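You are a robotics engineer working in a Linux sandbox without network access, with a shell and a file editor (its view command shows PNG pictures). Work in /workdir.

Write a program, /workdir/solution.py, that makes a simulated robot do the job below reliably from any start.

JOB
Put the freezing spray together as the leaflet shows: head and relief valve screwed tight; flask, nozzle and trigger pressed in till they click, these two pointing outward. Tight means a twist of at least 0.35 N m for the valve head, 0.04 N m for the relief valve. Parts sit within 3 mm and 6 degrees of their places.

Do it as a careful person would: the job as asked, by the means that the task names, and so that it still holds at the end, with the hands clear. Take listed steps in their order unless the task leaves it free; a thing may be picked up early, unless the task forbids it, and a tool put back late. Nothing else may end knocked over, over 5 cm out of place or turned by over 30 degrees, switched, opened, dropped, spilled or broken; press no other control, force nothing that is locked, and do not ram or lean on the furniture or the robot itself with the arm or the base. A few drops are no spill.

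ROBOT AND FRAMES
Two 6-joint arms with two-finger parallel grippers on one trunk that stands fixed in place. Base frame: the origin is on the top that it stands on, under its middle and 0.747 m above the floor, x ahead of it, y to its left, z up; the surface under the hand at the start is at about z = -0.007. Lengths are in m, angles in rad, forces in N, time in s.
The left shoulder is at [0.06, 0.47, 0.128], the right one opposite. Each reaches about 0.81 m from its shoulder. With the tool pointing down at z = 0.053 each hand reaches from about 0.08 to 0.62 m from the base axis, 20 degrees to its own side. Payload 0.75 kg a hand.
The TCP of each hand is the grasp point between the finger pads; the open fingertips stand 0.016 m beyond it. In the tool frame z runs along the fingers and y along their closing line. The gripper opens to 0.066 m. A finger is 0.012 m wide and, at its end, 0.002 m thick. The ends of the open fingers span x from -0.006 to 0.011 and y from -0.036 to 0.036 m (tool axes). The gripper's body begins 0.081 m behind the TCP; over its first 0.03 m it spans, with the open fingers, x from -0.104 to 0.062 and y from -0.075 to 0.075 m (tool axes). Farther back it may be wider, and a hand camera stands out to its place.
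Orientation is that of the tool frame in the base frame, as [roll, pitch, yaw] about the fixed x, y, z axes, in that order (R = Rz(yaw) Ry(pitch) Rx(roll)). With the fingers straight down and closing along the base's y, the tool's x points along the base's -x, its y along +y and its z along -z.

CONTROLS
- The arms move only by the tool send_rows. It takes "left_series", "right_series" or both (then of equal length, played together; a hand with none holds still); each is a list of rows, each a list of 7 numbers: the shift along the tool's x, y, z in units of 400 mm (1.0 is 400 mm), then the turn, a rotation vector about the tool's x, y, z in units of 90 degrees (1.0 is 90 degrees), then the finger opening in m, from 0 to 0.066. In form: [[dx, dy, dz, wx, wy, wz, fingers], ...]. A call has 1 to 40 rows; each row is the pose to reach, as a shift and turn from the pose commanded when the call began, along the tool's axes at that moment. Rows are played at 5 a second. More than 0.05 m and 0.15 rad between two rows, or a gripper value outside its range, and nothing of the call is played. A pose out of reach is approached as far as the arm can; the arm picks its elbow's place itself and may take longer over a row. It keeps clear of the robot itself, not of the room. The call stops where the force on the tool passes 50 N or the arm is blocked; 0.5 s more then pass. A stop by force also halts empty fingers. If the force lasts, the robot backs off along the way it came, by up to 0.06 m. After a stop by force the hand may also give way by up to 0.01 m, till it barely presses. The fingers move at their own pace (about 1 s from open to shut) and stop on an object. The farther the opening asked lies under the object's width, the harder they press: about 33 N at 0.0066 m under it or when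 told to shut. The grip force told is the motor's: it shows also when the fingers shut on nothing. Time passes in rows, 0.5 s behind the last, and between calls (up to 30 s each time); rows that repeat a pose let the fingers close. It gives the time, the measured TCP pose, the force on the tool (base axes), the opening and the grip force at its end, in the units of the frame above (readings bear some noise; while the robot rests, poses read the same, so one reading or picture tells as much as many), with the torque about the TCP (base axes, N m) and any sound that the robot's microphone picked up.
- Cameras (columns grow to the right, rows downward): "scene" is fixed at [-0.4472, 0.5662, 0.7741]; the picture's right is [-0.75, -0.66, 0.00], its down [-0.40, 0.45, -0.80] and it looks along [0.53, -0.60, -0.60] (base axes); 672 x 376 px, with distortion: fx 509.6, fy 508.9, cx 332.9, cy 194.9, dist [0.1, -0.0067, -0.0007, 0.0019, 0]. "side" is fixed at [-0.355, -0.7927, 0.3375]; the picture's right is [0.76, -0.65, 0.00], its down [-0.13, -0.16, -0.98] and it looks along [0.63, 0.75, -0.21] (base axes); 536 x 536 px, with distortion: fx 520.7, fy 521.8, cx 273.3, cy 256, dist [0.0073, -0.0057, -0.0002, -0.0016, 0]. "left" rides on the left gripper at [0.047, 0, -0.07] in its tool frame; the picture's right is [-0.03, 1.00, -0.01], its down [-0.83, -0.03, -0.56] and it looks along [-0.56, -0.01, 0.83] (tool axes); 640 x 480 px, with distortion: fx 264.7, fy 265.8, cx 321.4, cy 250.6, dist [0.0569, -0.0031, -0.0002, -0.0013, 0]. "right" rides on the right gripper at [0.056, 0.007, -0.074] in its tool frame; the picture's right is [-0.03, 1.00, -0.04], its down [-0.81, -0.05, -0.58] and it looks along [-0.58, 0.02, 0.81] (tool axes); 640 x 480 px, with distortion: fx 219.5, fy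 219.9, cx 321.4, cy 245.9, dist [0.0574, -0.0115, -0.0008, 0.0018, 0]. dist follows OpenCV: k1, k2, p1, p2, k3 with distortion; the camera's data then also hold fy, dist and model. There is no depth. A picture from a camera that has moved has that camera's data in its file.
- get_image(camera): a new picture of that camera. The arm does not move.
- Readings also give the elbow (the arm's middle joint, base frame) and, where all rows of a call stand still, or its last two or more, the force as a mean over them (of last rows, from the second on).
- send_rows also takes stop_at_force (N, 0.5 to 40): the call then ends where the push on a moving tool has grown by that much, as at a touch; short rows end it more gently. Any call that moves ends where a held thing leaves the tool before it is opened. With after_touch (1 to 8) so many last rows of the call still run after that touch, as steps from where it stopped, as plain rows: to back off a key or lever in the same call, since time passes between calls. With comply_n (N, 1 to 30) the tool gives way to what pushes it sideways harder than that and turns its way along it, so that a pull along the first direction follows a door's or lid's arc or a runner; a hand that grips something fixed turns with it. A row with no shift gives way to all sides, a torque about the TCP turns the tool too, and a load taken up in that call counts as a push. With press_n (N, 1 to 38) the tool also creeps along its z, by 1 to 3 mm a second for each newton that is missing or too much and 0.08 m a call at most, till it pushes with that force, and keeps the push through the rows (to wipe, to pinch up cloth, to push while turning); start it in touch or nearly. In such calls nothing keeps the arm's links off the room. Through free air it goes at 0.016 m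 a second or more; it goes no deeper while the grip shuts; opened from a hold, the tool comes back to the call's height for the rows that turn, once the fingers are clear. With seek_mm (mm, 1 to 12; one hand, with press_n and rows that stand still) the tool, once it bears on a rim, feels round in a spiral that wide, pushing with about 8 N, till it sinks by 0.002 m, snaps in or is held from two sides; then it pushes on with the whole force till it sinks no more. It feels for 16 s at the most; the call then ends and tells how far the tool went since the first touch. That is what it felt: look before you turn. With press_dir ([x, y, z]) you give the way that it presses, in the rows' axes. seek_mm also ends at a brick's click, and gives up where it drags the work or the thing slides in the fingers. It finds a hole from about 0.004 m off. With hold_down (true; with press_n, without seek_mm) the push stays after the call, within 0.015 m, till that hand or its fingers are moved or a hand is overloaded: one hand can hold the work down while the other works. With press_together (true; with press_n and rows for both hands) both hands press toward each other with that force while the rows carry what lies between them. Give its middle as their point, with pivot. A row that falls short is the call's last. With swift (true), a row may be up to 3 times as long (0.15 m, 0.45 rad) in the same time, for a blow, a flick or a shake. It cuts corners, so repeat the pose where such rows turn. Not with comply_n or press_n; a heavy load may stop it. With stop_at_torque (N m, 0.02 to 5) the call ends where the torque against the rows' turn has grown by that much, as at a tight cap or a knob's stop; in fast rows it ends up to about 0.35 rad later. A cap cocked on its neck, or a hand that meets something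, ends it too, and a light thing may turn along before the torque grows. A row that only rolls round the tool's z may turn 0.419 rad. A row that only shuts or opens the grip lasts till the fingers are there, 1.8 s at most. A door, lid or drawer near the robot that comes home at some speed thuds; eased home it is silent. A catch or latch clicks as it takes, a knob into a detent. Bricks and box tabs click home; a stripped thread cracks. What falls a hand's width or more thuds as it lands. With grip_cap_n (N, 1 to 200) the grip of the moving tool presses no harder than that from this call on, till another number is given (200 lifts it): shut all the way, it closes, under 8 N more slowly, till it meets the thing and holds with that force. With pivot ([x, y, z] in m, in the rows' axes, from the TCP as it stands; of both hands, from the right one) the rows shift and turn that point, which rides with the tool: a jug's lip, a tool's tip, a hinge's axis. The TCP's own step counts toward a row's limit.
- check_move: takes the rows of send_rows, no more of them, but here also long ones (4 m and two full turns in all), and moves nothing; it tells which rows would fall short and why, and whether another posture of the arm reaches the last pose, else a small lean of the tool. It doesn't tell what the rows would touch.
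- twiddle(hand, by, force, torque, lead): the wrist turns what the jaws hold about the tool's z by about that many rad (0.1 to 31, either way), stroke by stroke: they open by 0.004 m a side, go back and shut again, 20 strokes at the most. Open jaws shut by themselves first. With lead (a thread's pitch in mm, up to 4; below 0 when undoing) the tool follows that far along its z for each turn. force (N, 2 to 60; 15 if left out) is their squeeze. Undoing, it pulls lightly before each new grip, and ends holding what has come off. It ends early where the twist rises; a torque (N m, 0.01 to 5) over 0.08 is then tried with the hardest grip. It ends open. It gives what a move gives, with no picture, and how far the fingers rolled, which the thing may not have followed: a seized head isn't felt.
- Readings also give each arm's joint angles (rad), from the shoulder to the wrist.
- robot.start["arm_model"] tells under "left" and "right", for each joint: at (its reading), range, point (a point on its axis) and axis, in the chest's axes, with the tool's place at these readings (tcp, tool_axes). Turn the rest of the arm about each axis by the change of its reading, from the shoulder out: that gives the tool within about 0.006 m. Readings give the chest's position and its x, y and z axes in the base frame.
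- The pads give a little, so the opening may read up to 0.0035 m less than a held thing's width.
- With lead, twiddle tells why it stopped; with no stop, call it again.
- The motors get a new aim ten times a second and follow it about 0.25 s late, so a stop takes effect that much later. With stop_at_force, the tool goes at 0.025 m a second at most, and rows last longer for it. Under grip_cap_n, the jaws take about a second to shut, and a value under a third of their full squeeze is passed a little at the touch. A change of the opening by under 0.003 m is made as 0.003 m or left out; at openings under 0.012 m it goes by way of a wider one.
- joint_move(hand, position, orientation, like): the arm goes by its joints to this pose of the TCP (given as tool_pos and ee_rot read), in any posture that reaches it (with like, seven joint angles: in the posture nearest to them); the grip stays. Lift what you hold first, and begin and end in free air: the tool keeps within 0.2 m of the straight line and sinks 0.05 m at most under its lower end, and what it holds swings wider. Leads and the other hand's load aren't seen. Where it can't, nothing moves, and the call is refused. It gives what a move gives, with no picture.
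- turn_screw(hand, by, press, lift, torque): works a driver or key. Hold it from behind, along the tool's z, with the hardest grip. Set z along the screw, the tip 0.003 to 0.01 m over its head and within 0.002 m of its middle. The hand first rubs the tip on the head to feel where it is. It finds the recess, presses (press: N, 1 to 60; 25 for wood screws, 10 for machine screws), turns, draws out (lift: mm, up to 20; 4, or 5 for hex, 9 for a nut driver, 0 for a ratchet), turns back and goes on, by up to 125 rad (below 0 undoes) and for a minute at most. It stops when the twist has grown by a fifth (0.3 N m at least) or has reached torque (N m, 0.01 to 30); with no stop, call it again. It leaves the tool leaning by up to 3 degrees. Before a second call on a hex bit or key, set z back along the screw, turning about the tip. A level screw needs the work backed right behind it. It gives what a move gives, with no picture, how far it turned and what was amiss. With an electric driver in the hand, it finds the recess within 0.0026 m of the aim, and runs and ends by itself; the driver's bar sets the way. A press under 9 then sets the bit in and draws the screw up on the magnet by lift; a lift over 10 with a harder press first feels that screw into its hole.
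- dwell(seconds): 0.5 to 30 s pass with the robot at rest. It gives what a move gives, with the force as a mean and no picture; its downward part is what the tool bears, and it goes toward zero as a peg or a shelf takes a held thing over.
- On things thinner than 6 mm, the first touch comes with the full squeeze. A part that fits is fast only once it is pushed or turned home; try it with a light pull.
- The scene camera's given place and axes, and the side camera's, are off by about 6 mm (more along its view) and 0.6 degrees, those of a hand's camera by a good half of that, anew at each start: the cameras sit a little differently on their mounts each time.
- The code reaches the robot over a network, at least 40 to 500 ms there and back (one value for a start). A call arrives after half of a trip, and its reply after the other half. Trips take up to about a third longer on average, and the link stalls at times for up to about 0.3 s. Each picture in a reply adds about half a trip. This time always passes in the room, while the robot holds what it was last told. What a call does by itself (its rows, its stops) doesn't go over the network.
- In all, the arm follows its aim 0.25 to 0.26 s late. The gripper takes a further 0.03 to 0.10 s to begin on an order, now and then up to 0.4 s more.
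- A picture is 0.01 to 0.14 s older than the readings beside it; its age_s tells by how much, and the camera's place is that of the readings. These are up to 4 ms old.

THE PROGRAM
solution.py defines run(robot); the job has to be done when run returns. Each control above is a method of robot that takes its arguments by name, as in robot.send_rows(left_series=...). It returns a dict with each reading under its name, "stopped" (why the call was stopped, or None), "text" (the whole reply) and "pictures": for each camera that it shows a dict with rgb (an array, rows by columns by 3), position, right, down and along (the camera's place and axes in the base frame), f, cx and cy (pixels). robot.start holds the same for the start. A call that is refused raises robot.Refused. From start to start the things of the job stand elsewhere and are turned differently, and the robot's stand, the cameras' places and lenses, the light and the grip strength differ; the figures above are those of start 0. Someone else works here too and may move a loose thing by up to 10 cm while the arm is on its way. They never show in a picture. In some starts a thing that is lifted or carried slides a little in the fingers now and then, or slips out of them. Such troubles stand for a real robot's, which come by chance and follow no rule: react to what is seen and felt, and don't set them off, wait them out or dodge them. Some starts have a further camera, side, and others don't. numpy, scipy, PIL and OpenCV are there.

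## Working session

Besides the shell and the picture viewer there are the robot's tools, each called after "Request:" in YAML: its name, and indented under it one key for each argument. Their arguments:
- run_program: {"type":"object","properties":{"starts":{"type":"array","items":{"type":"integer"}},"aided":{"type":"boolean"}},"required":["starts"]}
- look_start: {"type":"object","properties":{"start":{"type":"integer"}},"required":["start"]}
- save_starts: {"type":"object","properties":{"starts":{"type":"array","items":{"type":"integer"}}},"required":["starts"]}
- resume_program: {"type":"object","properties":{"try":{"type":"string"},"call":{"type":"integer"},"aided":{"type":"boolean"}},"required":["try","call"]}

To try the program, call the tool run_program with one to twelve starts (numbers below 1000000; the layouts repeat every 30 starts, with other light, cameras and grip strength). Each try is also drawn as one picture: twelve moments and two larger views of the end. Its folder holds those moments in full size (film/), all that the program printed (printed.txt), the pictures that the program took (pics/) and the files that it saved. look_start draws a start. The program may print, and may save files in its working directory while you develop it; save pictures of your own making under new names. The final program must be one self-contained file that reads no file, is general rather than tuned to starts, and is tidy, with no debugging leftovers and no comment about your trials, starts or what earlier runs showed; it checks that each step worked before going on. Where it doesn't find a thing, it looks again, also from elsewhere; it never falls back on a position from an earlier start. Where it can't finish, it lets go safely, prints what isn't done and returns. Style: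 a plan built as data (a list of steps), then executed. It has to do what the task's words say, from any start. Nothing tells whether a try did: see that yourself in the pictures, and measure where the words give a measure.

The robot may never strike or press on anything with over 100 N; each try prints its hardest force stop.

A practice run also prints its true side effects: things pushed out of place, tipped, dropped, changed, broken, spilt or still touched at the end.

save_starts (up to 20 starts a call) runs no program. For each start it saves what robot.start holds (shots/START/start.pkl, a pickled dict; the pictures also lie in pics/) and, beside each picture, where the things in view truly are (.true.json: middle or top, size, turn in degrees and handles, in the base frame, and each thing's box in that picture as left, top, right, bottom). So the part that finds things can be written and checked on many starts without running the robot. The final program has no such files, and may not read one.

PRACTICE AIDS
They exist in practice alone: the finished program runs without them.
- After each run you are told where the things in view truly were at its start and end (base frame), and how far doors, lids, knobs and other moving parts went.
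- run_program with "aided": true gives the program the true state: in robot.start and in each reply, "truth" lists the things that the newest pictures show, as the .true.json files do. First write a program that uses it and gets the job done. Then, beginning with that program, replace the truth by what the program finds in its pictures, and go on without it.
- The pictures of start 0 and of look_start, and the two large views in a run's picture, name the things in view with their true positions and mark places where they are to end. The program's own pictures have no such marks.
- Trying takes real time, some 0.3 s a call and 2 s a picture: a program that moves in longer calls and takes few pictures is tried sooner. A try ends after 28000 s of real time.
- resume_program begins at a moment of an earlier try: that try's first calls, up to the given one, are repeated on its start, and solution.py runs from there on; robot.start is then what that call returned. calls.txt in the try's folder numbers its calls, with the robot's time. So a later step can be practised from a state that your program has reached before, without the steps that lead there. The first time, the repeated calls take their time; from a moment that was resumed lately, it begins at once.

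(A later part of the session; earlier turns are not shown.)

```bash
cd /workdir && cat lib/a_geometry.py lib/b_solids.py lib/c_shapes.py
```

```text
from functools import lru_cache
from itertools import product

import cv2
import numpy as np
from scipy.spatial import ConvexHull
from scipy.spatial.transform import Rotation
from scipy.special import ndtri
from scipy.stats import qmc

MM = 0.001
DEG = np.pi / 180
X, Y, Z = np.eye(3)


# ---------------------------------------------------------------- geometry

def rot(vector):
    return cv2.Rodrigues(np.asarray(vector, float))[0]


def rotvec(matrix):
    return Rotation.from_matrix(matrix).as_rotvec()


def frame(position=(0, 0, 0), rotation=None):
    pose = np.eye(4)
    pose[:3, 3] = position
    if rotation is not None:
        pose[:3, :3] = rotation
    return pose


def inverse(pose):
    return frame(-pose[:3, :3].T @ pose[:3, 3], pose[:3, :3].T)


def apply(pose, points):
    return np.asarray(points, float) @ pose[:3, :3].T + pose[:3, 3]


def nudged(pose, twist):
    """The pose shifted, and turned about its own origin, in the axes it is given in."""
    return frame(pose[:3, 3] + twist[:3], rot(twist[3:]) @ pose[:3, :3])


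def shifted(pose, shift):
    return frame(pose[:3, 3] + shift, pose[:3, :3])


def twist_between(start, goal):
    return np.r_[goal[:3, 3] - start[:3, 3], rotvec(goal[:3, :3] @ start[:3, :3].T)]


def carried(slopes, lever):
    """Twists (as columns) about one point, restated about the point at this lever from it."""
    return np.vstack([slopes[:3] + np.cross(slopes[3:].T, lever).T, slopes[3:]])


def spread(shift, turn):
    """Standard deviations of a twist, from millimetres and degrees."""
    return np.r_[np.ones(3) * shift * MM, np.ones(3) * turn * DEG]


def norm(vectors):
    return np.sqrt(np.sum(np.square(vectors), axis=-1))


def unit(vectors):
    return vectors / np.maximum(norm(vectors), 1e-12)[..., None]


def dot(a, b):
    return np.sum(a * b, axis=-1)


def wrap(angle):
    return (angle + np.pi) % (2 * np.pi) - np.pi


def bearing(vector):
    return np.arctan2(vector[1], vector[0])


def turn_onto(a, b):
    """The smallest rotation vector that takes direction a to direction b."""
    axis = np.cross(a, b)
    return unit(axis) * np.arctan2(norm(axis), a @ b)


# ---------------------------------------------------------------- solids (mm)

class Lathe:
    """A solid of revolution. The profile (r, z) runs with the material on its left."""

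    def __init__(self, colour, profile, at=(0, 0, 0), axis=Z, creases=(), hollow=False):
        self.colour = colour
        self.pose = frame(at, rot(turn_onto(Z, axis)))
        self.back = inverse(self.pose)
        corners = np.array(profile, float)
        self.a = corners if hollow else corners[:-1]
        self.b = np.roll(corners, -1, 0) if hollow else corners[1:]
        self.normal = unit(self.b - self.a)[:, ::-1] * [1, -1]
        rims, flanks = [], []
        for i, (a, b) in enumerate(zip(self.a, self.b)):
            if hollow or i > 0:
                count = 8 * int(np.clip(a[0] / 2.1 + 1, 2, 9))
                before, after = self.normal[i - 1], self.normal[i]
                convex = before[0] * after[1] > before[1] * after[0]
                rims += [(i, 2 * np.pi * j / count, 2 * np.pi * a[0] / count, convex, i in creases)
                         for j in range(count)]
            if self.normal[i, 0] > 0.05:
                count = int(np.clip(norm(b - a) / 1.7, 1, 24))
                flanks += [(i, (j + 0.5) / count, side, count)
                           for j in range(count) for side in (-1, 1)]
        i, angle, length, self.convex, self.crease = map(np.array, zip(*rims))
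        self.rim = self.spun(self.a[i], angle)
        self.rim_step = np.c_[-np.sin(angle), np.cos(angle), 0 * angle] * length[:, None]
        self.rim_faces = self.spun(self.normal[i - 1], angle), self.spun(self.normal[i], angle)
        self.flanks = list(map(np.array, zip(*flanks)))
        self.points = apply(self.pose, self.rim)

    @staticmethod
    def spun(rz, angle):
        return np.c_[rz[:, 0] * np.cos(angle), rz[:, 0] * np.sin(angle), rz[:, 1]]

    def edges(self, eye):
        """Edge samples seen from eye: point, step along the edge, outward direction, kind."""
        eye = apply(self.back, eye)
        out, kind = edge_kinds(eye - self.rim, *self.rim_faces, self.convex, self.crease)
        i, share, side, count = self.flanks
        a, b, n = self.a[i], self.b[i], self.normal[i]
        cosine = (a[:, 0] + n[:, 1] / n[:, 0] * (a[:, 1] - eye[2])) / max(norm(eye[:2]), 1e-6)
        angle = bearing(eye) + side * np.arccos(np.clip(cosine, -1, 1))
        points = np.vstack([self.rim, self.spun(a + (b - a) * share[:, None], angle)])
        steps = np.vstack([self.rim_step, self.spun((b - a) / count[:, None], angle)])
        out = np.vstack([out, self.spun(n, angle)])
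        turn = self.pose[:3, :3].T
        return (apply(self.pose, points), steps @ turn, out @ turn,
                np.r_[kind, np.where(abs(cosine) < 1, OUTLINE, HIDDEN)])

    def blocks(self, points, ends):
        """Which of the segments from the points to the ends pass through the surface."""
        p = apply(self.back, points)
        d = apply(self.back, ends) - p
        dr, dz = (self.b - self.a).T
        flat = abs(dz) < 1e-6
        slope = dr / np.where(flat, 1, dz)
        pp, pd, dd = (dot(u[:, :2], v[:, :2])[:, None] for u, v in ((p, p), (p, d), (d, d)))
        height, rise = p[:, 2:] - self.a[:, 1], d[:, 2:] + 1e-9
        r0, r1 = self.a[:, 0] + slope * height, slope * rise
        qa, qb, qc = dd - r1 * r1 + 1e-9, pd - r0 * r1, pp - r0 * r0
        disc = qb * qb - qa * qc
        t = -height / rise
        r2 = pp + 2 * t * pd + t * t * dd
        hit = flat & (t > 0) & (t < 1) & ((r2 - self.a[:, 0] ** 2) * (r2 - self.b[:, 0] ** 2) < 0)
        for sign in (-1, 1):
            t = (sign * np.sqrt(abs(disc)) - qb) / qa
            z = height + t * rise
            hit |= ~flat & (disc > 0) & (t > 0) & (t < 1) & (z * (z - dz) < 0)
        return hit.any(1)


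class Block:
    """The convex hull of some points."""

    def __init__(self, colour, corners):
        self.colour = colour
        corners = np.array(corners, float)
        hull = ConvexHull(corners)
        self.planes = hull.equations
        sides = {}
        for face, neighbours in enumerate(hull.neighbors):
            for other in neighbours:
                if self.planes[face, :3] @ self.planes[other, :3] < 0.995:
                    shared = sorted(set(hull.simplices[face]) & set(hull.simplices[other]))
                    sides[tuple(shared)] = self.planes[face, :3], self.planes[other, :3]
        samples = []
        for (i, j), faces in sorted(sides.items()):
            way = corners[j] - corners[i]
            count = int(np.clip(norm(way) / 1.7, 2, 30))
            samples += [(corners[i] + way * (k + 0.5) / count, way / count, *faces)
                        for k in range(count)]
        self.points, self.steps, *self.faces = map(np.array, zip(*samples))

    def edges(self, eye):
        return self.points, self.steps, *edge_kinds(eye - self.points, *self.faces, True, False)

    def blocks(self, points, ends):
        gap = points @ self.planes[:, :3].T + self.planes[:, 3]
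        rate = (ends - points) @ self.planes[:, :3].T + 1e-9
        t = -gap / rate
        return (np.where(rate < 0, t, 0).max(1, initial=0)
                < np.where(rate > 0, t, 1).min(1, initial=1))


HIDDEN, CREASE, OUTLINE = range(3)


def edge_kinds(sight, face_a, face_b, convex, crease):
    front_a, front_b = dot(sight, face_a) > 0, dot(sight, face_b) > 0
    kind = np.where((front_a != front_b) & convex, OUTLINE,
                    np.where(front_a & front_b & crease, CREASE, HIDDEN))
    return unit(face_a + face_b), kind


def box(colour, xs, ys, zs):
    return Block(colour, [(x, y, z) for x in xs for y in ys for z in zs])


def prism(colour, outline, width):
    return Block(colour, [(x, y, z) for x, z in outline for y in (-width / 2, width / 2)])


def rod(colour, radius, bottom, top, at=(0, 0, 0), axis=Z):
    return Lathe(colour, [(0, bottom), (radius, bottom), (radius, top), (0, top)], at, axis)


class Shape:
    """A rigid thing made of solids."""

    def __init__(self, *solids):
        self.solids = solids
        self.colours = np.array([solid.colour for solid in solids])
        self.points = np.vstack([solid.points for solid in solids])
        self.middle = (self.points.min(0) + self.points.max(0)) / 2
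        self.radius = norm(self.points - self.middle).max() + 3

    def edges(self, eye):
        """The solids' edge samples, and for each sample the number of its solid."""
        found = [solid.edges(eye) for solid in self.solids]
        owner = np.concatenate([np.full(len(f[0]), i) for i, f in enumerate(found)])
        return *(np.concatenate(column) for column in zip(*found)), owner

    def blocks(self, points, ends):
        ends = np.broadcast_to(ends, points.shape)
        way = ends - points
        t = np.clip(dot(self.middle - points, way) / dot(way, way), 0, 1)
        near = norm(points + t[:, None] * way - self.middle) < self.radius
        hit = np.zeros(len(points), bool)
        for solid in self.solids:
            todo = np.flatnonzero(near & ~hit)
            if len(todo):
                hit[todo] = solid.blocks(points[todo], ends[todo])
        return hit


# ---------------------------------------------------------------- the things (mm)
# Each has its origin at the foot of its axis. Solids called "rough" only hide and hinder.

PEG_OFFSET = 16.9


def peg(colour, x):
    return Lathe(colour, [(0, 36.5), (6.35, 36.5), (6.35, 39.2), (3.35, 39.2), (3.35, 47.3),
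                          (1.9, 48.75), (0, 48.75)], (x, 0, 0))


SHAPES = {
    "foot": Shape(
        Lathe("black", [(0, 0), (49.45, 0), (49.45, 4.6), (30.6, 8), (30.6, 25.9), (24.2, 25.9),
                        (24.2, 8), (0, 8)], creases=(4, 5))),
    "flask": Shape(
        Lathe("steel", [(0, 0), (22.4, 0), (23.9, 2.3), (23.9, 103.5), (22.8, 104.9),
                        (16.85, 104.9), (16.85, 125.2), (14.2, 127), (11.8, 127), (11.8, 20),
                        (0, 20)], creases=(8,))),
    "sleeve": Shape(
        Lathe("blue", [(24.6, 0), (27.65, 0), (27.65, 75), (24.6, 75)], hollow=True)),
    "ring": Shape(
        Lathe("orange", [(17.45, 0), (23.3, 0), (23.3, 4.5), (17.45, 4.5)], hollow=True)),
    "tube": Shape(
        Lathe("brass", [(0, 0), (3, 0), (3, 92.7), (15.1, 92.7), (15.1, 95.2), (6.4, 95.2),
                        (6.4, 105), (0, 105)], creases=(6,))),
    "head": Shape(
        Lathe("black", [(0, 0), (25.5, 0), (25.8, 36.5), (0, 36.5)], creases=(2,)),
        peg("brass", PEG_OFFSET), peg("red", -PEG_OFFSET),
        Lathe("steel", [(0, 36.5), (2.9, 36.5), (2.9, 43.1), (1.9, 44.1), (0, 44.1)])),
    "valve": Shape(
        Lathe("rough", [(0, 0), (6.45, 0), (6.45, 12.8), (8.8, 12.8), (8.8, 26.9), (0, 26.9)]),
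        rod("green", 7.4, 27.2, 30.8)),
    "nozzle": Shape(
        rod("brass", 6.8, 0, 20.8), rod("brass", 2.7, 19.8, 30.4),
        Lathe("brass", [(0, 2), (2.7, 2), (2.7, 48.1), (4.7, 48.1), (4.7, 56.8), (1.5, 64.3),
                        (0, 64.3)], (0, 0, 32.4), X)),
    "trigger": Shape(
        rod("red", 6.9, 0, 22),
        prism("red", [(2, 13.7), (20.2, 13.7), (20.9, 21.2), (2, 21.2)], 11.3),
        prism("red", [(17.2, 13.7), (20.9, 21.2), (25.9, 15.5), (38.5, -50), (33.7, -50)], 11.3)),
    "stand": Shape(
        box("white", (-110, 110), (-65, 65), (0, 8)),
        rod("white", 15.9, 7, 104.3, (-50.3, 40, 0)),
        rod("white", 6, 7, 30, (55.3, -35.1, 0)), rod("white", 6, 7, 58, (55.3, 40, 0)),
        box("white", (92.7, 98.2), (-43.2, -27), (7, 59.8)),
        *(box("white", (x - 3.8, x + 3.8), (-56.8, -7.6), (7, 15.9)) for x in (-86.8, -62.6))),
}

FINGER_SECTIONS = [((-1.3, 8.6), (-0.1, 1.55), 16.8), ((-16.2, 16.6), (4.05, 20), -24),
                   ((-26, 28), (6.5, 25), -49), ((-26, 29), (7, 30), -85)]


@lru_cache(maxsize=None)
def gripper_shape(opening):
    """The hand in its tool frame, at an opening in mm."""
    fingers = [Block(colour, [(x, side * (y + opening / 2), z)
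                              for xs, ys, z in FINGER_SECTIONS[i:i + 2] for x in xs for y in ys])
               for side in (-1, 1) for i, colour in enumerate(("black", "rough", "rough"))]
    return Shape(*fingers, box("rough", (-40, 40), (-75, 75), (-160, -81)),
                 box("rough", (-125, -40), (-25, 25), (-160, -85)))
```

```bash
cd /workdir && cat lib/d_pictures.py lib/e_belief.py
```

```text
# ---------------------------------------------------------------- pictures

def ramp(value, low, high):
    return np.clip((value - low) / (high - low), 0, 1)


def likeness(colour, rgb):
    """How well pixels fit a named colour, from 0 to 1."""
    r, g, b = np.moveaxis(np.log(rgb + 8), -1, 0)
    light = ramp(rgb.max(-1), 45, 85)
    return {
        "black": lambda: ramp(rgb.max(-1), 125, 85),
        "blue": lambda: ramp(b - r, 0.35, 0.7),
        "red": lambda: ramp(r - g, 0.4, 0.7),
        "orange": lambda: ramp(r - g, 0.2, 0.4) * ramp(r - b, 0.5, 0.8),
        "green": lambda: ramp(g - r, 0.15, 0.35),
        "brass": lambda: ramp(g - b, 0.3, 0.55) * ramp(r - g, 0.65, 0.45),
        "steel": lambda: light,
        "white": lambda: light,
    }[colour]()


def remap(image, pixels):
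    flat = pixels.reshape(len(pixels), -1, 2).astype(np.float32)
    found = cv2.remap(image, flat, None, cv2.INTER_LINEAR, borderMode=cv2.BORDER_REPLICATE)
    return found.reshape(pixels.shape[:-1] + image.shape[2:])


class Picture:
    """One camera picture with its lens and the pose that the robot states for it."""

    def __init__(self, data):
        self.rgb = cv2.GaussianBlur(np.asarray(data["rgb"], np.float32), (0, 0), 0.7)
        self.size = np.array(self.rgb.shape[1::-1])
        axes = np.array([data["right"], data["down"], data["along"]]).T
        self.stated = frame(data["position"], Rotation.from_matrix(axes).as_matrix())
        self.focal = np.array([data["f"], data.get("fy", data["f"])])
        self.centre = np.array([data["cx"], data["cy"]])
        self.dist = data.get("dist", np.zeros(5))
        self.edges, self.edge_maps = None, {}

    def project(self, points):
        """Pixels of points given in the camera's frame."""
        k1, k2, p1, p2, k3 = self.dist
        x, y = np.moveaxis(points[..., :2] / np.maximum(points[..., 2:], 1e-4), -1, 0)
        r2 = np.minimum(x * x + y * y, 3.5)
        radial = 1 + r2 * (k1 + r2 * (k2 + r2 * k3))
        xy, xx, yy = (np.clip(v, -3.5, 3.5) for v in (x * y, x * x, y * y))
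        bent = np.stack([x * radial + 2 * p1 * xy + p2 * (r2 + 2 * xx),
                         y * radial + 2 * p2 * xy + p1 * (r2 + 2 * yy)], -1)
        return bent * self.focal + self.centre

    def contains(self, pixels, margin=4):
        return np.all((pixels > margin) & (pixels < self.size - 1 - margin), axis=-1)

    def edge_map(self, colour, level):
        """Edges beside this colour, in eight directions stacked; each level halves the size."""
        if self.edges is None:
            gx, gy = (cv2.transform(cv2.Sobel(self.rgb, -1, i, 1 - i, scale=1 / 8),
                                    np.eye(3) - 0.13) for i in (1, 0))
            xx, xy, yy = (np.einsum("ijk,ijk->ij", u, v) for u, v in ((gx, gx), (gx, gy), (gy, gy)))
            angle = np.arange(8, dtype=np.float32)[:, None, None] * (np.pi / 4)
            slope = np.sqrt(abs((xx + yy) / 2 + (xx - yy) / 2 * np.cos(angle) + xy * np.sin(angle)))
            slope = np.maximum(slope - 1.5 * np.roll(slope, 4, 0), 0)
            self.edges = slope ** 2 / (slope ** 2 + 9)
        if colour not in self.edge_maps:
            near = cv2.dilate(likeness(colour, self.rgb), np.ones((5, 5)))
            maps = [np.vstack(self.edges * near)]
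            for _ in range(4):
                maps.append(cv2.pyrDown(cv2.dilate(maps[-1], np.ones((3, 3))) + maps[-1]) / 2)
            self.edge_maps[colour] = maps
        return self.edge_maps[colour][level]

    def edge_offsets(self, pixels, normals, reach):
        """How far along each normal the nearest clear edge lies, and its strength."""
        along = np.arange(-reach - 1, reach + 1.01, 0.5)
        across = normals[:, ::-1] * [1, -1]
        grid = (pixels[:, None, None] + normals[:, None, None] * along[:, None, None]
                + across[:, None, None] * np.array([-1.2, 0, 1.2])[:, None])
        profile = remap(self.rgb, grid).mean(2)
        change = profile[:, 2:] - profile[:, :-2]
        slope = norm(change - 0.4 * change.mean(-1, keepdims=True))
        left, mid, right = slope[:, :-2], slope[:, 1:-1], slope[:, 2:]
        merit = mid * (mid >= left) * (mid > right) * np.exp(-(along[2:-2] / reach) ** 2)
        best = merit.argmax(1)
        left, mid, right, merit = (v[np.arange(len(best)), best] for v in (left, mid, right, merit))
        fine = 0.25 * (right - left) / np.maximum(2 * mid - left - right, 1e-6)
        return along[2:-2][best] + np.clip(fine, -0.25, 0.25), mid * (merit > 0)


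class Body:
    """A shape at a pose and a size."""

    def __init__(self, shape, pose, scale=1.0):
        self.shape, self.pose, self.factor = shape, pose, scale * MM

    def local(self, points):
        return (points - self.pose[:3, 3]) @ self.pose[:3, :3] / self.factor

    def world(self, points):
        return apply(self.pose, np.asarray(points) * self.factor)

    def blocks(self, points, ends):
        return self.shape.blocks(self.local(points), self.local(ends))


class Outline:
    """The edge samples of a body that a camera at some pose would see."""

    def __init__(self, picture, camera, body, screens=()):
        eye, view = camera[:3, 3], inverse(camera)
        points, steps, out, kind, owner = body.shape.edges(body.local(eye))
        colour = body.shape.colours[owner]
        index = np.flatnonzero((kind != HIDDEN) & (colour != "rough"))
        lifted = body.world(points + 0.25 * out)
        index = index[~body.blocks(lifted[index], eye)]
        self.whole = len(index)
        seen = apply(view, lifted[index])
        index = index[picture.contains(picture.project(seen)) & (seen[:, 2] > 0.01)]
        for screen in screens:
            index = index[~screen.blocks(body.world(points[index] + out[index]), eye)]
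            index = index[~screen.blocks(lifted[index], eye)]
        self.index, self.kind, self.colour = index, kind[index], colour[index]
        self.points = body.world(points[index])
        self.pixels = picture.project(apply(view, self.points))
        ahead, outside = (picture.project(apply(view, body.world(points[index] + 0.1 * v[index])))
                          - self.pixels for v in (steps, out))
        self.lengths = 10 * norm(ahead)
        self.weights = np.minimum(self.lengths, 8)
        self.normals = unit(ahead)[:, ::-1] * [1, -1]
        self.normals *= np.where(dot(self.normals, outside) < 0, -1, 1)[:, None]
        moved = picture.project(apply(view, self.points[:, None] + 1e-5 * np.eye(3)))
        self.pull = dot(moved - self.pixels[:, None], self.normals[:, None]) / 1e-5

    def slopes(self, pose):
        """Pixels along the normals for each unit of a twist of the samples about this pose."""
        return np.c_[self.pull, np.cross(self.points - pose[:3, 3], self.pull)]


# ---------------------------------------------------------------- what is known, and how well

class Belief:
    """A Kalman filter over small corrections to poses, joint readings and the things' size."""

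    def __init__(self):
        self.mean, self.cov = np.zeros(0), np.zeros((0, 0))

    def add(self, sigmas):
        slots = len(self.mean) + np.arange(len(sigmas))
        self.mean, self.cov = (np.pad(v, (0, len(sigmas))) for v in (self.mean, self.cov))
        self.loosen(slots, sigmas)
        return slots

    def loosen(self, slots, sigmas):
        self.cov[slots, slots] += np.square(sigmas)

    def fade(self, slots, keep, sigmas):
        """Keep only this share of what is known about some corrections."""
        self.mean[slots] *= keep
        self.cov[slots] *= keep
        self.cov[:, slots] *= keep
        self.loosen(slots, np.sqrt(1 - keep ** 2) * sigmas)

    def update(self, slopes, prior, information, pull):
        gain = self.cov @ slopes.T @ np.linalg.inv(np.eye(len(pull)) + information @ prior)
        self.mean += gain @ pull
        self.cov -= gain @ information @ slopes @ self.cov
        self.cov = (self.cov + self.cov.T) / 2


class Node:
    """An uncertain frame that rides on another one, or on the base frame."""

    def __init__(self, belief, parent=None, nominal=np.eye(4), sigmas=np.zeros(6)):
        self.belief, self.slots = belief, belief.add(sigmas)
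        self.parent, self.nominal = parent, nominal

    def put(self, parent, nominal, sigmas):
        self.parent, self.nominal = parent, nominal
        self.belief.fade(self.slots, 0, sigmas)

    def loosen(self, sigmas):
        self.belief.loosen(self.slots, sigmas)

    @property
    def local(self):
        return nudged(self.nominal, self.belief.mean[self.slots])

    @property
    def pose(self):
        return self.parent.pose @ self.local if self.parent else self.local

    def local_slopes(self):
        return np.eye(len(self.belief.mean))[self.slots]

    def slopes(self):
        """This frame's twist for each unit of each correction."""
        if not self.parent:
            return self.local_slopes()
        turn = self.parent.pose[:3, :3]
        return (carried(self.parent.slopes(), turn @ self.local[:3, 3])
                + np.kron(np.eye(2), turn) @ self.local_slopes())


JOINTS = [0, 1, 3, 4, 5, 6]


class Linkage:
    """An arm's kinematics as the motors know them."""

    def __init__(self, model, chest):
        self.rest, self.limits, points, axes = (np.array(model[key], float)[JOINTS]
                                                for key in ("at", "range", "point", "axis"))
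        self.points, self.axes = points + chest, unit(axes)
        turn = Rotation.from_matrix(np.transpose(model["tool_axes"])).as_matrix()
        self.tool = frame(np.add(model["tcp"], chest), turn)

    def forward(self, joints):
        """The tool's pose, and its twist for each unit of each joint."""
        pose, points, axes = np.eye(4), [], []
        for point, axis, angle in zip(self.points, self.axes, joints - self.rest):
            points.append(apply(pose, point))
            axes.append(pose[:3, :3] @ axis)
            turn = rot(axis * angle)
            pose = pose @ frame(point - turn @ point, turn)
        pose = pose @ self.tool
        return pose, np.c_[np.cross(axes, pose[:3, 3] - points), axes].T

    def solve(self, goal, joints):
        """The joint angles near the given ones that reach the goal; None if there are none."""
        for _ in range(40):
            pose, slopes = self.forward(joints)
            miss = twist_between(pose, goal)
            if norm(miss) < 1e-6:
                inside = (joints > self.limits[:, 0] + 0.03) & (joints < self.limits[:, 1] - 0.03)
                return joints if inside.all() else None
            step = np.linalg.solve(slopes.T @ slopes + 1e-5 * np.eye(6), slopes.T @ miss)
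            joints = joints + step * min(1, 0.4 / abs(step).max())
        return None


class Tool(Node):
    """Where a hand truly is: its reading, corrected for the errors of the arm."""

    DRIFT = spread(0.7, 0.17)

    def __init__(self, belief, side, start):
        self.side = side
        self.linkage = Linkage(start["arm_model"][side], start["chest position"])
        self.shoulder = self.linkage.points[0]
        mount = Node(belief, None, frame(self.shoulder), spread(8, 0.4))
        super().__init__(belief, mount, sigmas=self.DRIFT)
        self.errors = belief.add([0.03] * 6 + [0.02] * 2)
        self.joints = self.linkage.rest
        self.read(start)

    def read(self, reply):
        joints = np.array(reply[self.side + "_joint angles"])[JOINTS]
        self.belief.fade(self.slots, np.exp(-norm(joints - self.joints)), self.DRIFT)
        self.joints, self.opening = joints, reply[self.side + "_opening"]
        self.stated = frame(reply[self.side + "_tool_pos"],
                            Rotation.from_euler("xyz", reply[self.side + "_ee_rot"]).as_matrix())
        pose, self.jacobian = self.linkage.forward(joints)
        self.rounding = inverse(pose) @ self.stated

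    @staticmethod
    def error_model(jacobian):
        """Each joint is off by a constant; shoulder and elbow also bend with their lever."""
        return np.c_[np.eye(6), np.diag(jacobian[2])[:, 1:3]]

    def true_joints(self):
        return self.joints + self.error_model(self.jacobian) @ self.belief.mean[self.errors]

    @property
    def local(self):
        pose = self.linkage.forward(self.true_joints())[0] @ self.rounding
        return nudged(shifted(pose, -self.shoulder), self.belief.mean[self.slots])

    def local_slopes(self):
        slopes = super().local_slopes()
        jacobian = self.linkage.forward(self.true_joints())[1]
        slopes[:, self.errors] = jacobian @ self.error_model(self.jacobian)
        return slopes

    def joints_for(self, goal):
        """The joint readings at which the hand truly is at the goal; None if out of reach."""
        goal = nudged(inverse(self.parent.pose) @ goal, -self.belief.mean[self.slots])
        ahead = bearing(goal[:3, 3] - 0.2 * goal[:3, 2])
        roll = wrap(ahead - bearing(goal[:3, 1]) + np.pi / 2)
        sense = self.linkage.axes[0, 2]
        guess = np.array([sense * ahead, 0, 1.6, 0, 1.5, sense * roll])
        joints = self.linkage.solve(shifted(goal, self.shoulder) @ inverse(self.rounding), guess)
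        if joints is None:
            return None
        errors = self.error_model(self.linkage.forward(joints)[1])
        return joints - errors @ self.belief.mean[self.errors]

    def body(self, pose=None, opening=None):
        opening = self.opening if opening is None else opening
        return Body(gripper_shape(round(opening / MM, 1)), self.pose if pose is None else pose)
```

```bash
cd /workdir && cat lib/f_fitting.py lib/g_world.py lib/h_arm.py
```

```text
# ---------------------------------------------------------------- finding a shape in a picture

SCATTER = qmc.Sobol(6, seed=1).random(512)
SCATTER_NORMAL = ndtri(0.005 + 0.99 * SCATTER)


def edge_scores(picture, camera, outline, pivot, twists, level, count=90):
    """How well the outline lies on edges of its colour, for each of many twists about pivot."""
    share = np.cumsum(outline.weights) / outline.weights.sum()
    chosen = np.searchsorted(share, (np.arange(count) + 0.5) / count)
    turns = camera[:3, :3].T @ Rotation.from_rotvec(twists[:, 3:]).as_matrix()
    points = ((outline.points[chosen] - pivot) @ turns.transpose(0, 2, 1)
              + apply(inverse(camera), pivot + twists[:, :3])[:, None])
    pixels = picture.project(points)
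    inside = picture.contains(pixels)
    direction = np.round(bearing(outline.normals[chosen].T) / np.pi * 8) % 8
    pixels[..., 1] += direction * picture.size[1]
    scores = np.zeros(inside.shape)
    for colour in set(outline.colour[chosen]):
        mine = outline.colour[chosen] == colour
        scores[:, mine] = remap(picture.edge_map(colour, level), pixels[:, mine] / 2 ** level)
    return (scores * inside).mean(1)


class Fit:
    """Where a picture shows a body, as a twist from where it is expected with some covariance."""

    def __init__(self, picture, camera, body, screens, prior):
        self.picture, self.camera, self.body = picture, camera, body
        self.screens, self.prior = screens, prior
        self.twist = np.zeros(6)
        self.support = self.seen = self.length = 0.0
        if self.hunt():
            self.polish()

    @property
    def pose(self):
        return nudged(self.body.pose, self.twist)

    def outline(self):
        body = Body(self.body.shape, self.pose, self.body.factor / MM)
        outline = Outline(self.picture, self.camera, body, self.screens)
        self.seen, self.length = len(outline.index) / max(outline.whole, 1), outline.lengths.sum()
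        return outline if len(outline.index) >= 10 and self.length > 30 else None

    def hunt(self):
        """Try many twists, and narrow them down on the best."""
        outline = self.outline()
        if not outline:
            return False
        root = np.linalg.cholesky(self.prior)
        slopes = outline.slopes(self.pose) @ root * np.sqrt(2 / len(outline.index))
        _, sway, ways = np.linalg.svd(slopes, full_matrices=False)
        width, place = sway[0] * 1.3, np.zeros(6)
        while width > 1:
            tries = SCATTER_NORMAL * np.minimum(width / (sway + 1e-9), 1.3) @ ways
            level = int(np.clip(np.log2(width) - 0.3, 0, 4))
            scores = edge_scores(self.picture, self.camera, outline, self.pose[:3, 3],
                                 tries @ root.T, level)
            scores *= np.exp(-0.004 * norm(place + tries) ** 2)
            order = np.argsort(-scores)[:8]
            close = norm((tries[order] - tries[order[0]]) @ ways.T * sway) < 1.5 * width
            place = place + tries[order[close]].mean(0)
            self.twist, width = root @ place, width * 0.65
            outline = self.outline()
            if not outline:
                return False
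        return True

    def polish(self):
        """Pull the outline onto the nearest edges, and count how much of it they bear out."""
        for reach in (5, 3.5, 2.5, 2, 2):
            outline = self.outline()
            if not outline:
                return
            offsets, strength = self.picture.edge_offsets(outline.pixels, outline.normals, reach)
            trust = ramp(strength, 1.5, 4) * self.colouring(outline, offsets)
            weights = (trust * np.minimum(1, outline.lengths / 5) * (3 / reach) ** 2
                       / (1 + (2.5 * offsets / reach) ** 2) ** 2)
            slopes = outline.slopes(self.pose)
            self.information = slopes.T @ (slopes * weights[:, None])
            self.pull = slopes.T @ (weights * offsets) + self.information @ self.twist
            self.twist = self.prior @ np.linalg.solve(np.eye(6) + self.information @ self.prior,
                                                      self.pull)
        self.support = np.average(trust * ramp(abs(offsets), 1.6, 0.8), weights=outline.weights)

    def colouring(self, outline, offsets):
        """How well the pixels just inside the edges fit the body's colours."""
        depths = offsets[:, None] - np.array([1, 2, 3])
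        rgb = remap(self.picture.rgb,
                    outline.pixels[:, None] + outline.normals[:, None] * depths[..., None])
        fits = np.zeros(len(offsets))
        for colour in set(outline.colour):
            mine = outline.colour == colour
            fits[mine] = likeness(colour, rgb[mine]).max(1)
        return fits

    @property
    def surprise(self):
        return np.sqrt(self.twist @ np.linalg.solve(self.prior, self.twist))


# ---------------------------------------------------------------- the scene

class Thing(Node):
    """A part of the spray, or the stand. It has no parent until it has been found."""

    def __init__(self, belief, name):
        super().__init__(belief)
        self.name, self.shape = name, SHAPES[name]


class View:
    """A hand camera's picture with the readings at which it was taken."""

    def __init__(self, tool, reply, data):
        self.tool, self.reply, self.picture = tool, reply, Picture(data)


class World:
    """The places of the things and of the hands, kept up to date from the hands' pictures."""

    def __init__(self, start):
        self.belief = belief = Belief()
        self.size = belief.add([0.04])
        self.table = Node(belief, None, frame(-0.005 * Z))
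        self.things = {name: Thing(belief, name) for name in SHAPES}
        self.tools = {side: Tool(belief, side, start) for side in ("left", "right")}
        self.cameras = {
            tool: Node(belief, tool, inverse(tool.stated) @ Picture(start["pictures"][side]).stated,
                       spread(2.6, 0.2))
            for side, tool in self.tools.items()}

    @property
    def scale(self):
        return 0.97 * np.exp(self.belief.mean[self.size[0]])

    def body(self, thing):
        return Body(thing.shape, thing.pose, self.scale)

    def screens(self, thing):
        return ([tool.body() for tool in self.tools.values()]
                + [self.body(other) for other in self.things.values()
                   if other.parent and other is not thing])

    def sight_fingers(self, view):
        """Learn how the camera sits on the hand from where it sees the fingers."""
        view.tool.read(view.reply)
        camera = self.cameras[view.tool]
        slopes = -carried(camera.local_slopes(), -camera.local[:3, 3])
        prior = slopes @ self.belief.cov @ slopes.T + np.diag(spread(0.15, 0.1) ** 2)
        fit = Fit(view.picture, camera.local, view.tool.body(np.eye(4)), (), prior)
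        if fit.support > 0.6:
            self.belief.update(slopes, prior, fit.information, fit.pull)
        return fit

    def fit(self, thing, view):
        view.tool.read(view.reply)
        camera, body = self.cameras[view.tool], self.body(thing)
        ray = body.pose[:3, 3] - camera.pose[:3, 3]
        slopes = thing.slopes() - carried(camera.slopes(), ray)
        slopes[:3, self.size[0]] -= ray
        prior = slopes @ self.belief.cov @ slopes.T + self.model_error(body, ray)
        fit = Fit(view.picture, camera.pose, body, self.screens(thing), prior)
        fit.slopes = slopes
        return fit

    @staticmethod
    def model_error(body, ray):
        """What a fit may be off by because the shape and its blurred edges are not quite true."""
        blur = np.hypot(0.1, 0.7 * norm(ray))
        error = np.diag(spread(blur, blur / body.shape.radius / DEG) ** 2)
        error[:3, :3] += np.outer(ray, ray) * (blur / body.shape.radius) ** 2
        return error

    def accept(self, fit):
        self.belief.update(fit.slopes, fit.prior, fit.information, fit.pull)


# ---------------------------------------------------------------- the arms

class Setback(Exception):
    """A step did not go as planned."""


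def pointing(yaw, tilt=0.0):
    """The tool's axes with the camera facing yaw and the fingers tilted that way from down."""
    return rot(Z * yaw) @ rot(-Y * tilt) @ np.diag([-1.0, 1.0, -1.0])


class Arm:
    """Moves a hand to true poses, aiming past each joint's sag and friction."""

    FRICTION = np.array([2.4, 13, 6, 2, 2.8, 2]) * 1e-3
    SCATTER = np.array([1.2, 2.5, 4, 0.8, 2.2, 1.2]) * 1e-3
    STIFFNESS = np.array([200, 290, 450, 60, 60, 20])

    def __init__(self, job, side):
        self.job, self.side = job, side
        self.tool = job.world.tools[side]
        self.aim, self.fingers = self.tool.joints, self.tool.opening
        self.bias = np.zeros(6)
        self.inward = -np.sign(self.tool.shoulder[1]) * np.pi / 2

    @property
    def pose(self):
        return self.tool.pose

    def reading(self, name):
        return np.array(self.job.reply[f"{self.side}_{name}"])

    def joints_for(self, goal):
        joints = self.tool.joints_for(goal)
        if joints is None:
            raise Setback(f"the {self.side} arm does not reach")
        return joints

    def aim_for(self, joints, change, force=0.0):
        """The aim that leaves the joints here after a change, pressing down with a force."""
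        lift = self.tool.linkage.forward(joints)[1][2]
        lever = abs(lift[1])
        sag = np.array([0, 0.06 * lever - 0.006, 0.016 * lever, 0, 0, 0]) + self.bias
        friction = self.FRICTION + np.array([0, 0.018 * (lever - 0.3), 0, 0, 0, 0])
        sense = np.sign(change) * (abs(change) > 0.0005)
        return joints - sag + sense * friction - lift * force / self.STIFFNESS

    def send(self, aims, **options):
        """Play joint aims as rows."""
        for first in range(0, len(aims), 40):
            back = inverse(self.tool.linkage.forward(self.aim)[0])
            steps = [back @ self.tool.linkage.forward(aim)[0] for aim in aims[first:first + 40]]
            rows = [np.r_[s[:3, 3] / 0.4, rotvec(s[:3, :3]) / (np.pi / 2), self.fingers].tolist()
                    for s in steps]
            reply = self.job.call("send_rows", **{self.side + "_series": rows}, **options)
            self.aim = aims[first + len(rows) - 1]
            if reply["stopped"]:
                self.aim = self.tool.joints
                raise Setback(reply["stopped"])

    def anchor(self):
        """Give the arm an absolute aim where it stands, so that later rows start from a known one."""
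        self.aim = self.aim_for(self.tool.joints, np.zeros(6))
        pose = self.tool.linkage.forward(self.aim)[0]
        self.job.call("joint_move", hand=self.side, position=pose[:3, 3].tolist(),
                      orientation=Rotation.from_matrix(pose[:3, :3]).as_euler("xyz").tolist(),
                      like=np.insert(self.aim, 2, 0).tolist())

    def move(self, *goals, step=0.033):
        """Go through the goals along straight lines."""
        aims, pose, joints = [], self.pose, self.tool.joints
        for goal in goals:
            way = twist_between(pose, goal)
            count = int(max(norm(way[:3]) / step, norm(way[3:]) / 0.09)) + 1
            for i in range(count):
                before, joints = joints, self.joints_for(nudged(pose, way * (i + 1) / count))
                aims.append(self.aim_for(joints, (joints - before) * count))
            pose = goal
        self.send(aims + aims[-1:] * 2)

    def correction(self, goal, lever, leeway):
        """A small joint change toward the goal by as few joints as will do, and the miss."""
        reach, weights = self.pose[:3, 2] * lever, 1 / leeway[:, None]
        miss = (weights * carried(twist_between(self.pose, goal)[:, None], reach))[:, 0]
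        slopes = weights * carried(self.tool.jacobian, reach)
        options = []
        for moving in product((0, 1), repeat=6):
            used = slopes * moving
            change = np.linalg.lstsq(used, miss, rcond=1e-3)[0]
            options.append((norm(used @ change - miss) ** 2 + np.sum((used * self.SCATTER) ** 2) / 2,
                            change))
        return min(options, key=lambda option: option[0])[1], norm(miss)

    def settle(self, goal, lever=0.0, leeway=spread([0.5, 0.5, 1.5], 0.8)):
        """Ease a point this far along the fingers onto its goal."""
        if self.correction(goal, lever, spread(6, 2))[1] > 1:
            self.move(goal, step=0.02)
        for _ in range(8):
            change, miss = self.correction(goal, lever, leeway)
            if miss < 1.2 or not change.any():
                return
            joints = self.tool.joints + change
            self.send([self.aim_for(joints, change)] * 2)
            self.bias = np.clip(self.bias + 0.3 * (self.tool.joints - joints), -0.012, 0.012)

    def grip(self, opening, **options):
        self.fingers = float(np.clip(opening, 0, 0.066))
        self.send([self.aim_for(self.tool.joints, np.zeros(6))] * 2, **options)
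        self.send([self.aim], **options)

    def view(self):
        data = self.job.robot.get_image(camera=self.side)["pictures"][self.side]
        return View(self.tool, self.job.reply, data)
```

```bash
cd /workdir && cat w/x0.py w/x1.py w/dev.py w/build.sh w/show.sh
```

```text
class Job:
    def __init__(self, robot):
        self.robot, self.reply = robot, robot.start
        self.world = World(robot.start)
        self.arms = {side: Arm(self, side) for side in self.world.tools}
        for side, tool in self.world.tools.items():
            self.world.sight_fingers(View(tool, robot.start, robot.start["pictures"][side]))

    def call(self, control, **arguments):
        self.reply = getattr(self.robot, control)(**arguments)
        for tool in self.world.tools.values():
            tool.read(self.reply)
        return self.reply
    def look(s,arm,*names):
        v=arm.view(); w=s.world
        for n in names or 'foot sleeve head flask stand ring valve tube nozzle trigger'.split():
            if norm(w.things[n].pose[:3,3]-arm.pose[:3,3])>.36: continue
            f=w.fit(w.things[n],v)
            if f.support>.55 and f.seen>(.2 if names else .5): w.accept(f)
    def begin(s):
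        w=s.world
        for h,sg in(('left',1),('right',-1)):
            a=s.arms[h]; a.anchor(); P=a.pose; a.move(frame([.22,np.clip(P[1,3],-.4,.4),.24],P[:3,:3]),frame([.19,.36*sg,.22],pointing(-1.57*sg)))
        s.robot.get_image(camera='scene')
        for n,t in w.things.items():
            t.put(w.table,inverse(w.table.pose)@tpose(n),spread([5,5,.3],[.05,.05,5 if n in('head','stand') else 0]) if n in('foot','flask','sleeve','head','stand','ring','valve') else spread([5,5,1],[3,3,5]))
        for h,sg in(('left',1),('right',-1)):
            a=s.arms[h]
            for y in(.36,.27,.18,.09): a.move(frame([.18,y*sg,.22],pointing(-1.57*sg))); s.look(a)
            a.move(frame([.19,.36*sg,.22],pointing(-1.57*sg)))

    def at(s,*p): return frame(np.array(p)*s.world.scale*MM)
    def take(s,a,n,z,width,yaw=None,shut=0.,gap=.016,**kw):
        t=s.world.things[n]; yaw=a.inward-bearing(t.pose[:3,0]) if yaw is None else yaw
        G=s.at(0,0,z)@frame(rotation=pointing(yaw))@frame([-.003,0,0]); g=t.pose@G
        s.transit(a,shifted(g,.075*Z)); a.grip(width*s.world.scale*MM+gap); s.look(a); g=t.pose@G
        a.settle(shifted(g,.04*Z)); s.look(a,n); g=t.pose@G
        a.settle(shifted(g,.025*Z)); a.move(shifted(g,.003*Z),step=.008); a.settle(g); s.look(a,n); say('grasp miss',twist_between(t.pose@G,a.pose)/spread(1,1))
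        a.grip(shut,**kw); t.put(a.tool,inverse(a.pose)@t.pose,spread([1,1,1],[1,2,1.5])); s.look(a,n)
        a.move(shifted(g,.03*Z),step=.008); s.look(a,n); say('in hand',twist_between(inverse(G),t.local)/spread(1,1),TRUTH[NAMES[n]])
    def transit(s,a,g,z=.21):
        P=a.pose; a.move(shifted(P,Z*max(0,z-P[2,3])),shifted(g,Z*max(0,z-g[2,3])),g)
    def park(s,a): s.transit(a,frame([.19,-.36*np.sign(a.inward),.22],pointing(a.inward)))
    def goal(s,a,n,seat,yaw):
        t=s.world.things[n]; g=seat@inverse(t.local)
        return g if yaw is None else seat@frame(rotation=rot(Z*wrap(yaw-bearing(-g[:3,0]))))@inverse(t.local)
    def put(s,a,n,on,at,entry,force,yaw='in',turn=0,z=.21):
        w=s.world; t=w.things[n]; b=w.things[on]; yaw=a.inward if yaw=='in' else yaw; S=s.at(*at)@frame(rotation=rot(Z*turn)); e=entry*MM*w.scale
        G=lambda:s.goal(a,n,b.pose@S,yaw); g=G(); lever=t.local[2,3]; stack=[m for m in s.stack]
        s.transit(a,shifted(g,Z*(e+.012)+g[:3,0]*.04+g[:3,1]*.03),z); s.look(a,*stack,n)
        a.settle(shifted(G(),Z*(e+.006)),lever); s.look(a,*stack,n); g=G()
        a.settle(shifted(g,Z*(e+.003)),lever); F=0
        for i in range(40):
            h=a.pose[2,3]-g[2,3]; tg=shifted(g,Z*(h-(.003 if h>e-.006 or h<.014 or (n=='sleeve' and h>.08) else .01)))
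            ch=a.joints_for(tg)-a.tool.joints if F<6 else np.array([0,.004,0,0,0,0]); a.send([a.aim_for(a.tool.joints+ch,ch,F)]*3)
            m=twist_between(b.pose@S,t.pose); say('sink',n,F,a.reading('ft_force'),m[:3]*1000,twist_between(g,a.pose)[3:]/DEG)
            if j_heard(s) or (force==0 and m[2]<-.0015): break
            if h-(a.pose[2,3]-g[2,3])>.003 and h>.01: F=0
            if h-(a.pose[2,3]-g[2,3])<.001:
                if F>force: break
                F+=3 if F<6 else 5
        s.look(a,*stack,n); say(TRUTH[NAMES[n]],TRUTH[NAMES[on]])
        a.send([a.aim_for(a.tool.joints,np.zeros(6))]*2); s.S=S,b
    def let_go(s,a,n,op=.066):
        t=s.world.things[n]; S,b=s.S; a.grip(op); S=S@frame(rotation=rot(Z*bearing((inverse(b.pose@S)@t.pose)[:3,0])))
        t.put(b,S,spread([.7,.7,4],[1,1,3])); s.world.things['foot'].loosen(spread([1,1,0],0)); s.stack.append(n)
        a.move(shifted(a.pose,Z*max(.03,.18-a.pose[2,3])),step=.01); s.look(a,*s.stack); say('seated',twist_between(S,t.local)/spread(1,1),TRUTH[NAMES[n]])
def j_heard(s): return s.reply.get('heard')
def run(robot):
    j=Job(robot); j.begin(); A,B=j.arms['left'],j.arms['right']; j.stack=['foot']
    j.take(A,'flask',124,34); j.put(A,'flask','foot',(0,0,8),18,35,z=.22); j.let_go(A,'flask')
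    j.take(A,'sleeve',70,55); j.put(A,'sleeve','flask',(0,0,18),109,0,z=.225); j.let_go(A,'sleeve'); j.park(A); checkpoint(j,'sleeve')
    j.take(B,'ring',14,46.6,yaw=150*DEG,shut=0,gap=.012,grip_cap_n=5); j.put(B,'ring','flask',(0,0,105),22,0); j.let_go(B,'ring'); checkpoint(j,'ring')
    j.take(B,'tube',114,13,grip_cap_n=200); j.put(B,'tube','flask',(0,0,34.3),93,0,z=.255); j.let_go(B,'tube',.03); j.park(B)
    j.take(A,'head',30,52); j.put(A,'head','flask',(0,0,109),18,0); checkpoint(j,'head')


# ======== development wrapper (not part of the final program)
import pickle,time,traceback
np.set_printoptions(precision=1,suppress=True,linewidth=220)
NAMES=dict(foot='spray foot',flask='spray flask',sleeve='insulating sleeve',ring='seal ring',tube='dip tube',head='valve head',valve='relief valve',nozzle='spray nozzle',trigger='spray trigger',stand='spray parts stand')
TRUTH={}; LOG=[]; TILES=[]; _out=open('log.txt','w')
def say(*a): _out.write(' '.join(str(x) for x in a)+'\n'); _out.flush()
_print=print
def print(*a): say('##',*a); _print(*a)
def tpose(n):
    T=TRUTH; k=T['spray flask']['size'][2]/.127 if 'spray parts stand' not in T else T['spray parts stand']['size'][0]/.22
    t=T[NAMES[n]]; R=rot(Z*(t.get('yaw',0)+(180 if n=='trigger' else 0))*DEG)
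    z=t['foot_top_z'][0] if 'foot_top_z' in t else t['top_z']-.0045*k
    return frame(np.r_[t['centre'][:2],z+(.05*k if n=='trigger' else 0)]+R@X*k*dict(nozzle=-.0285,trigger=-.0155).get(n,0),R)
def tile(fit,label='',S=200):
    o=fit.outline()
    if o is None: return None
    lo,hi=o.pixels.min(0),o.pixels.max(0); c=(lo+hi)/2; s=S*.7/max((hi-lo).max(),30)
    im=cv2.warpAffine(fit.picture.rgb[...,::-1].astype(np.uint8),np.array([[s,0,S/2-s*c[0]],[0,s,S/2-s*c[1]]]),(S,S),flags=cv2.INTER_CUBIC); im=(255*(im/255)**.8).astype(np.uint8)
    for u in o.pixels: cv2.circle(im,tuple(int(v) for v in ((u-c)*s+S/2)*8),6,(255,255,0),-1,cv2.LINE_AA,3)
    im=im[::-1,::-1].copy()
    for col,t in(((0,0,0),3),((0,255,255),1)): cv2.putText(im,f'{label} {fit.support:.2f} s{fit.seen:.1f} m{fit.surprise:.1f}',(2,12),0,.4,col,t)
    return im
class Short(dict):
    def __repr__(s): return f"<{s['name'].split()[-1]} {s['centre']} y{s.get('yaw')} t{s.get('tilt')} z{s.get('foot_top_z',s.get('top_z'))}>"
class Spy:
    def __init__(s,r): s.r=r; s.start=r.start; s.Refused=r.Refused; s.note(r.start,'start',{})
    def note(s,r,name,kw):
        TRUTH.update({t['name']:Short(t) for t in r.get('truth',[])}); LOG.append(dict(r,call=name,kw=kw,pictures={c:{**p,'rgb':None} for c,p in r.get('pictures',{}).items()}))
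    def __getattr__(s,name):
        def f(**kw):
            r=getattr(s.r,name)(**kw); s.note(r,name,kw)
            if 'time' in r:
                h=kw.get('hand') or('left' if 'left_series' in kw else 'right'); o={a:(len(b) if 'series' in a else np.round(b,3).tolist()) for a,b in kw.items() if a!='hand'}
                extra=[l for l in r['text'].split('\n') if not l.startswith(('time','left_','right_','chest','left joints','right joints')) and l.strip()]
                say(f"  {len(LOG)-1} t{r['time']} {name.replace('send_rows','')}{h[0] if 'hand' in kw else ''}",str(o).replace('_series','').replace("'",''),np.array(r[h+'_tool_pos'])*1000,'F',r[h+'_ft_force'],'T',r[h+'_wrist_torque'],f"op{r[h+'_opening']*1000:.1f} g{r[h+'_gripper_force']}",*extra)
            return r
        return f
_fit=World.fit; QUIET=[0]
def _logged(self,thing,view):
    f=_fit(self,thing,view); f.label=f"{view.n}{view.tool.side[0]} {thing.name}"
    if not QUIET[0] and f.seen>0:
        say(f'    fit {f.label} sup{f.support:.2f} seen{f.seen:.2f} len{f.length:.0f} m{f.surprise:.1f}',f.twist/spread(1,1)); t=tile(f,f.label)
        if t is not None: TILES.append(t)
    return f
World.fit=_logged
_vinit=View.__init__
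def _vi(self,*a): _vinit(self,*a); self.n=len(LOG)-1
View.__init__=_vi
def _nodes(w): return [None,w.table,*w.things.values(),*w.tools.values(),*[t.parent for t in w.tools.values()],*w.cameras.values()]
def _plain(o): return {k:v for k,v in vars(o).items() if isinstance(v,(int,float,str,np.ndarray,np.generic)) or (isinstance(v,(list,set)) and all(isinstance(x,str) for x in v))}
CALL0=[0]; START0=[None]
def checkpoint(j,name):
    w=j.world; N=_nodes(w); n=CALL0[0]+len(LOG)-1
    pickle.dump(dict(start=START0[0] or j.robot.start,call=n,belief=(w.belief.mean,w.belief.cov),nodes=[(N.index(x.parent),_plain(x)) for x in N[1:]],arms={h:_plain(a) for h,a in j.arms.items()},job=_plain(j),truth={k:dict(v) for k,v in TRUTH.items()}),open(f'ck_{name}.pkl','wb')); say('CHECKPOINT',name,n)
def restore(robot,path):
    d=pickle.load(open('/workdir/runs/'+path,'rb')); now=robot.start; robot.start=START0[0]=d['start']; j=Job(robot); j.reply=now; w=j.world; N=_nodes(w); CALL0[0]=d['call']
    w.belief.mean,w.belief.cov=d['belief']; vars(j).update(d['job']); TRUTH.update({k:Short(v) for k,v in d['truth'].items()})
    for x,(p,v) in zip(N[1:],d['nodes']): x.parent=N[p]; vars(x).update(v)
    for h,v in d['arms'].items(): vars(j.arms[h]).update(v)
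    return j
_run=run
def run(robot):
    t0=time.time(); c0=time.process_time()
    try: _run(Spy(robot))
    except Exception: say(traceback.format_exc()); print("CRASH",traceback.format_exc()[-200:])
    finally:
        print(f'{len(LOG)} calls, {time.time()-t0:.0f} s, cpu {time.process_time()-c0:.0f} s'); pickle.dump(LOG,open('log.pkl','wb'))
        for j in range(0,len(TILES),60):
            tl=TILES[j:j+60]
            while len(tl)%10: tl.append(0*tl[0])
            cv2.imwrite(f'fits{j//60}.jpg',np.vstack([np.hstack(tl[i:i+10]) for i in range(0,len(tl),10)]),[1,92])
#!/bin/bash
# build.sh [final | experiment files...]
cd /workdir
if [ "$1" = final ]; then cat lib/*.py > solution.py; else cat lib/*.py "$@" w/dev.py > solution.py; fi
python3 -m py_compile solution.py && wc -l solution.py
#!/bin/bash
# brief log of the newest (or given) run
d=${1:-$(ls -d /workdir/runs/* | tail -1)}
grep -v "^    fit" $d/log.txt | grep -E -v "^  [0-9].* g[0-9.]+( stops so far.*N)?$" | cut -c1-${2:-230}
```

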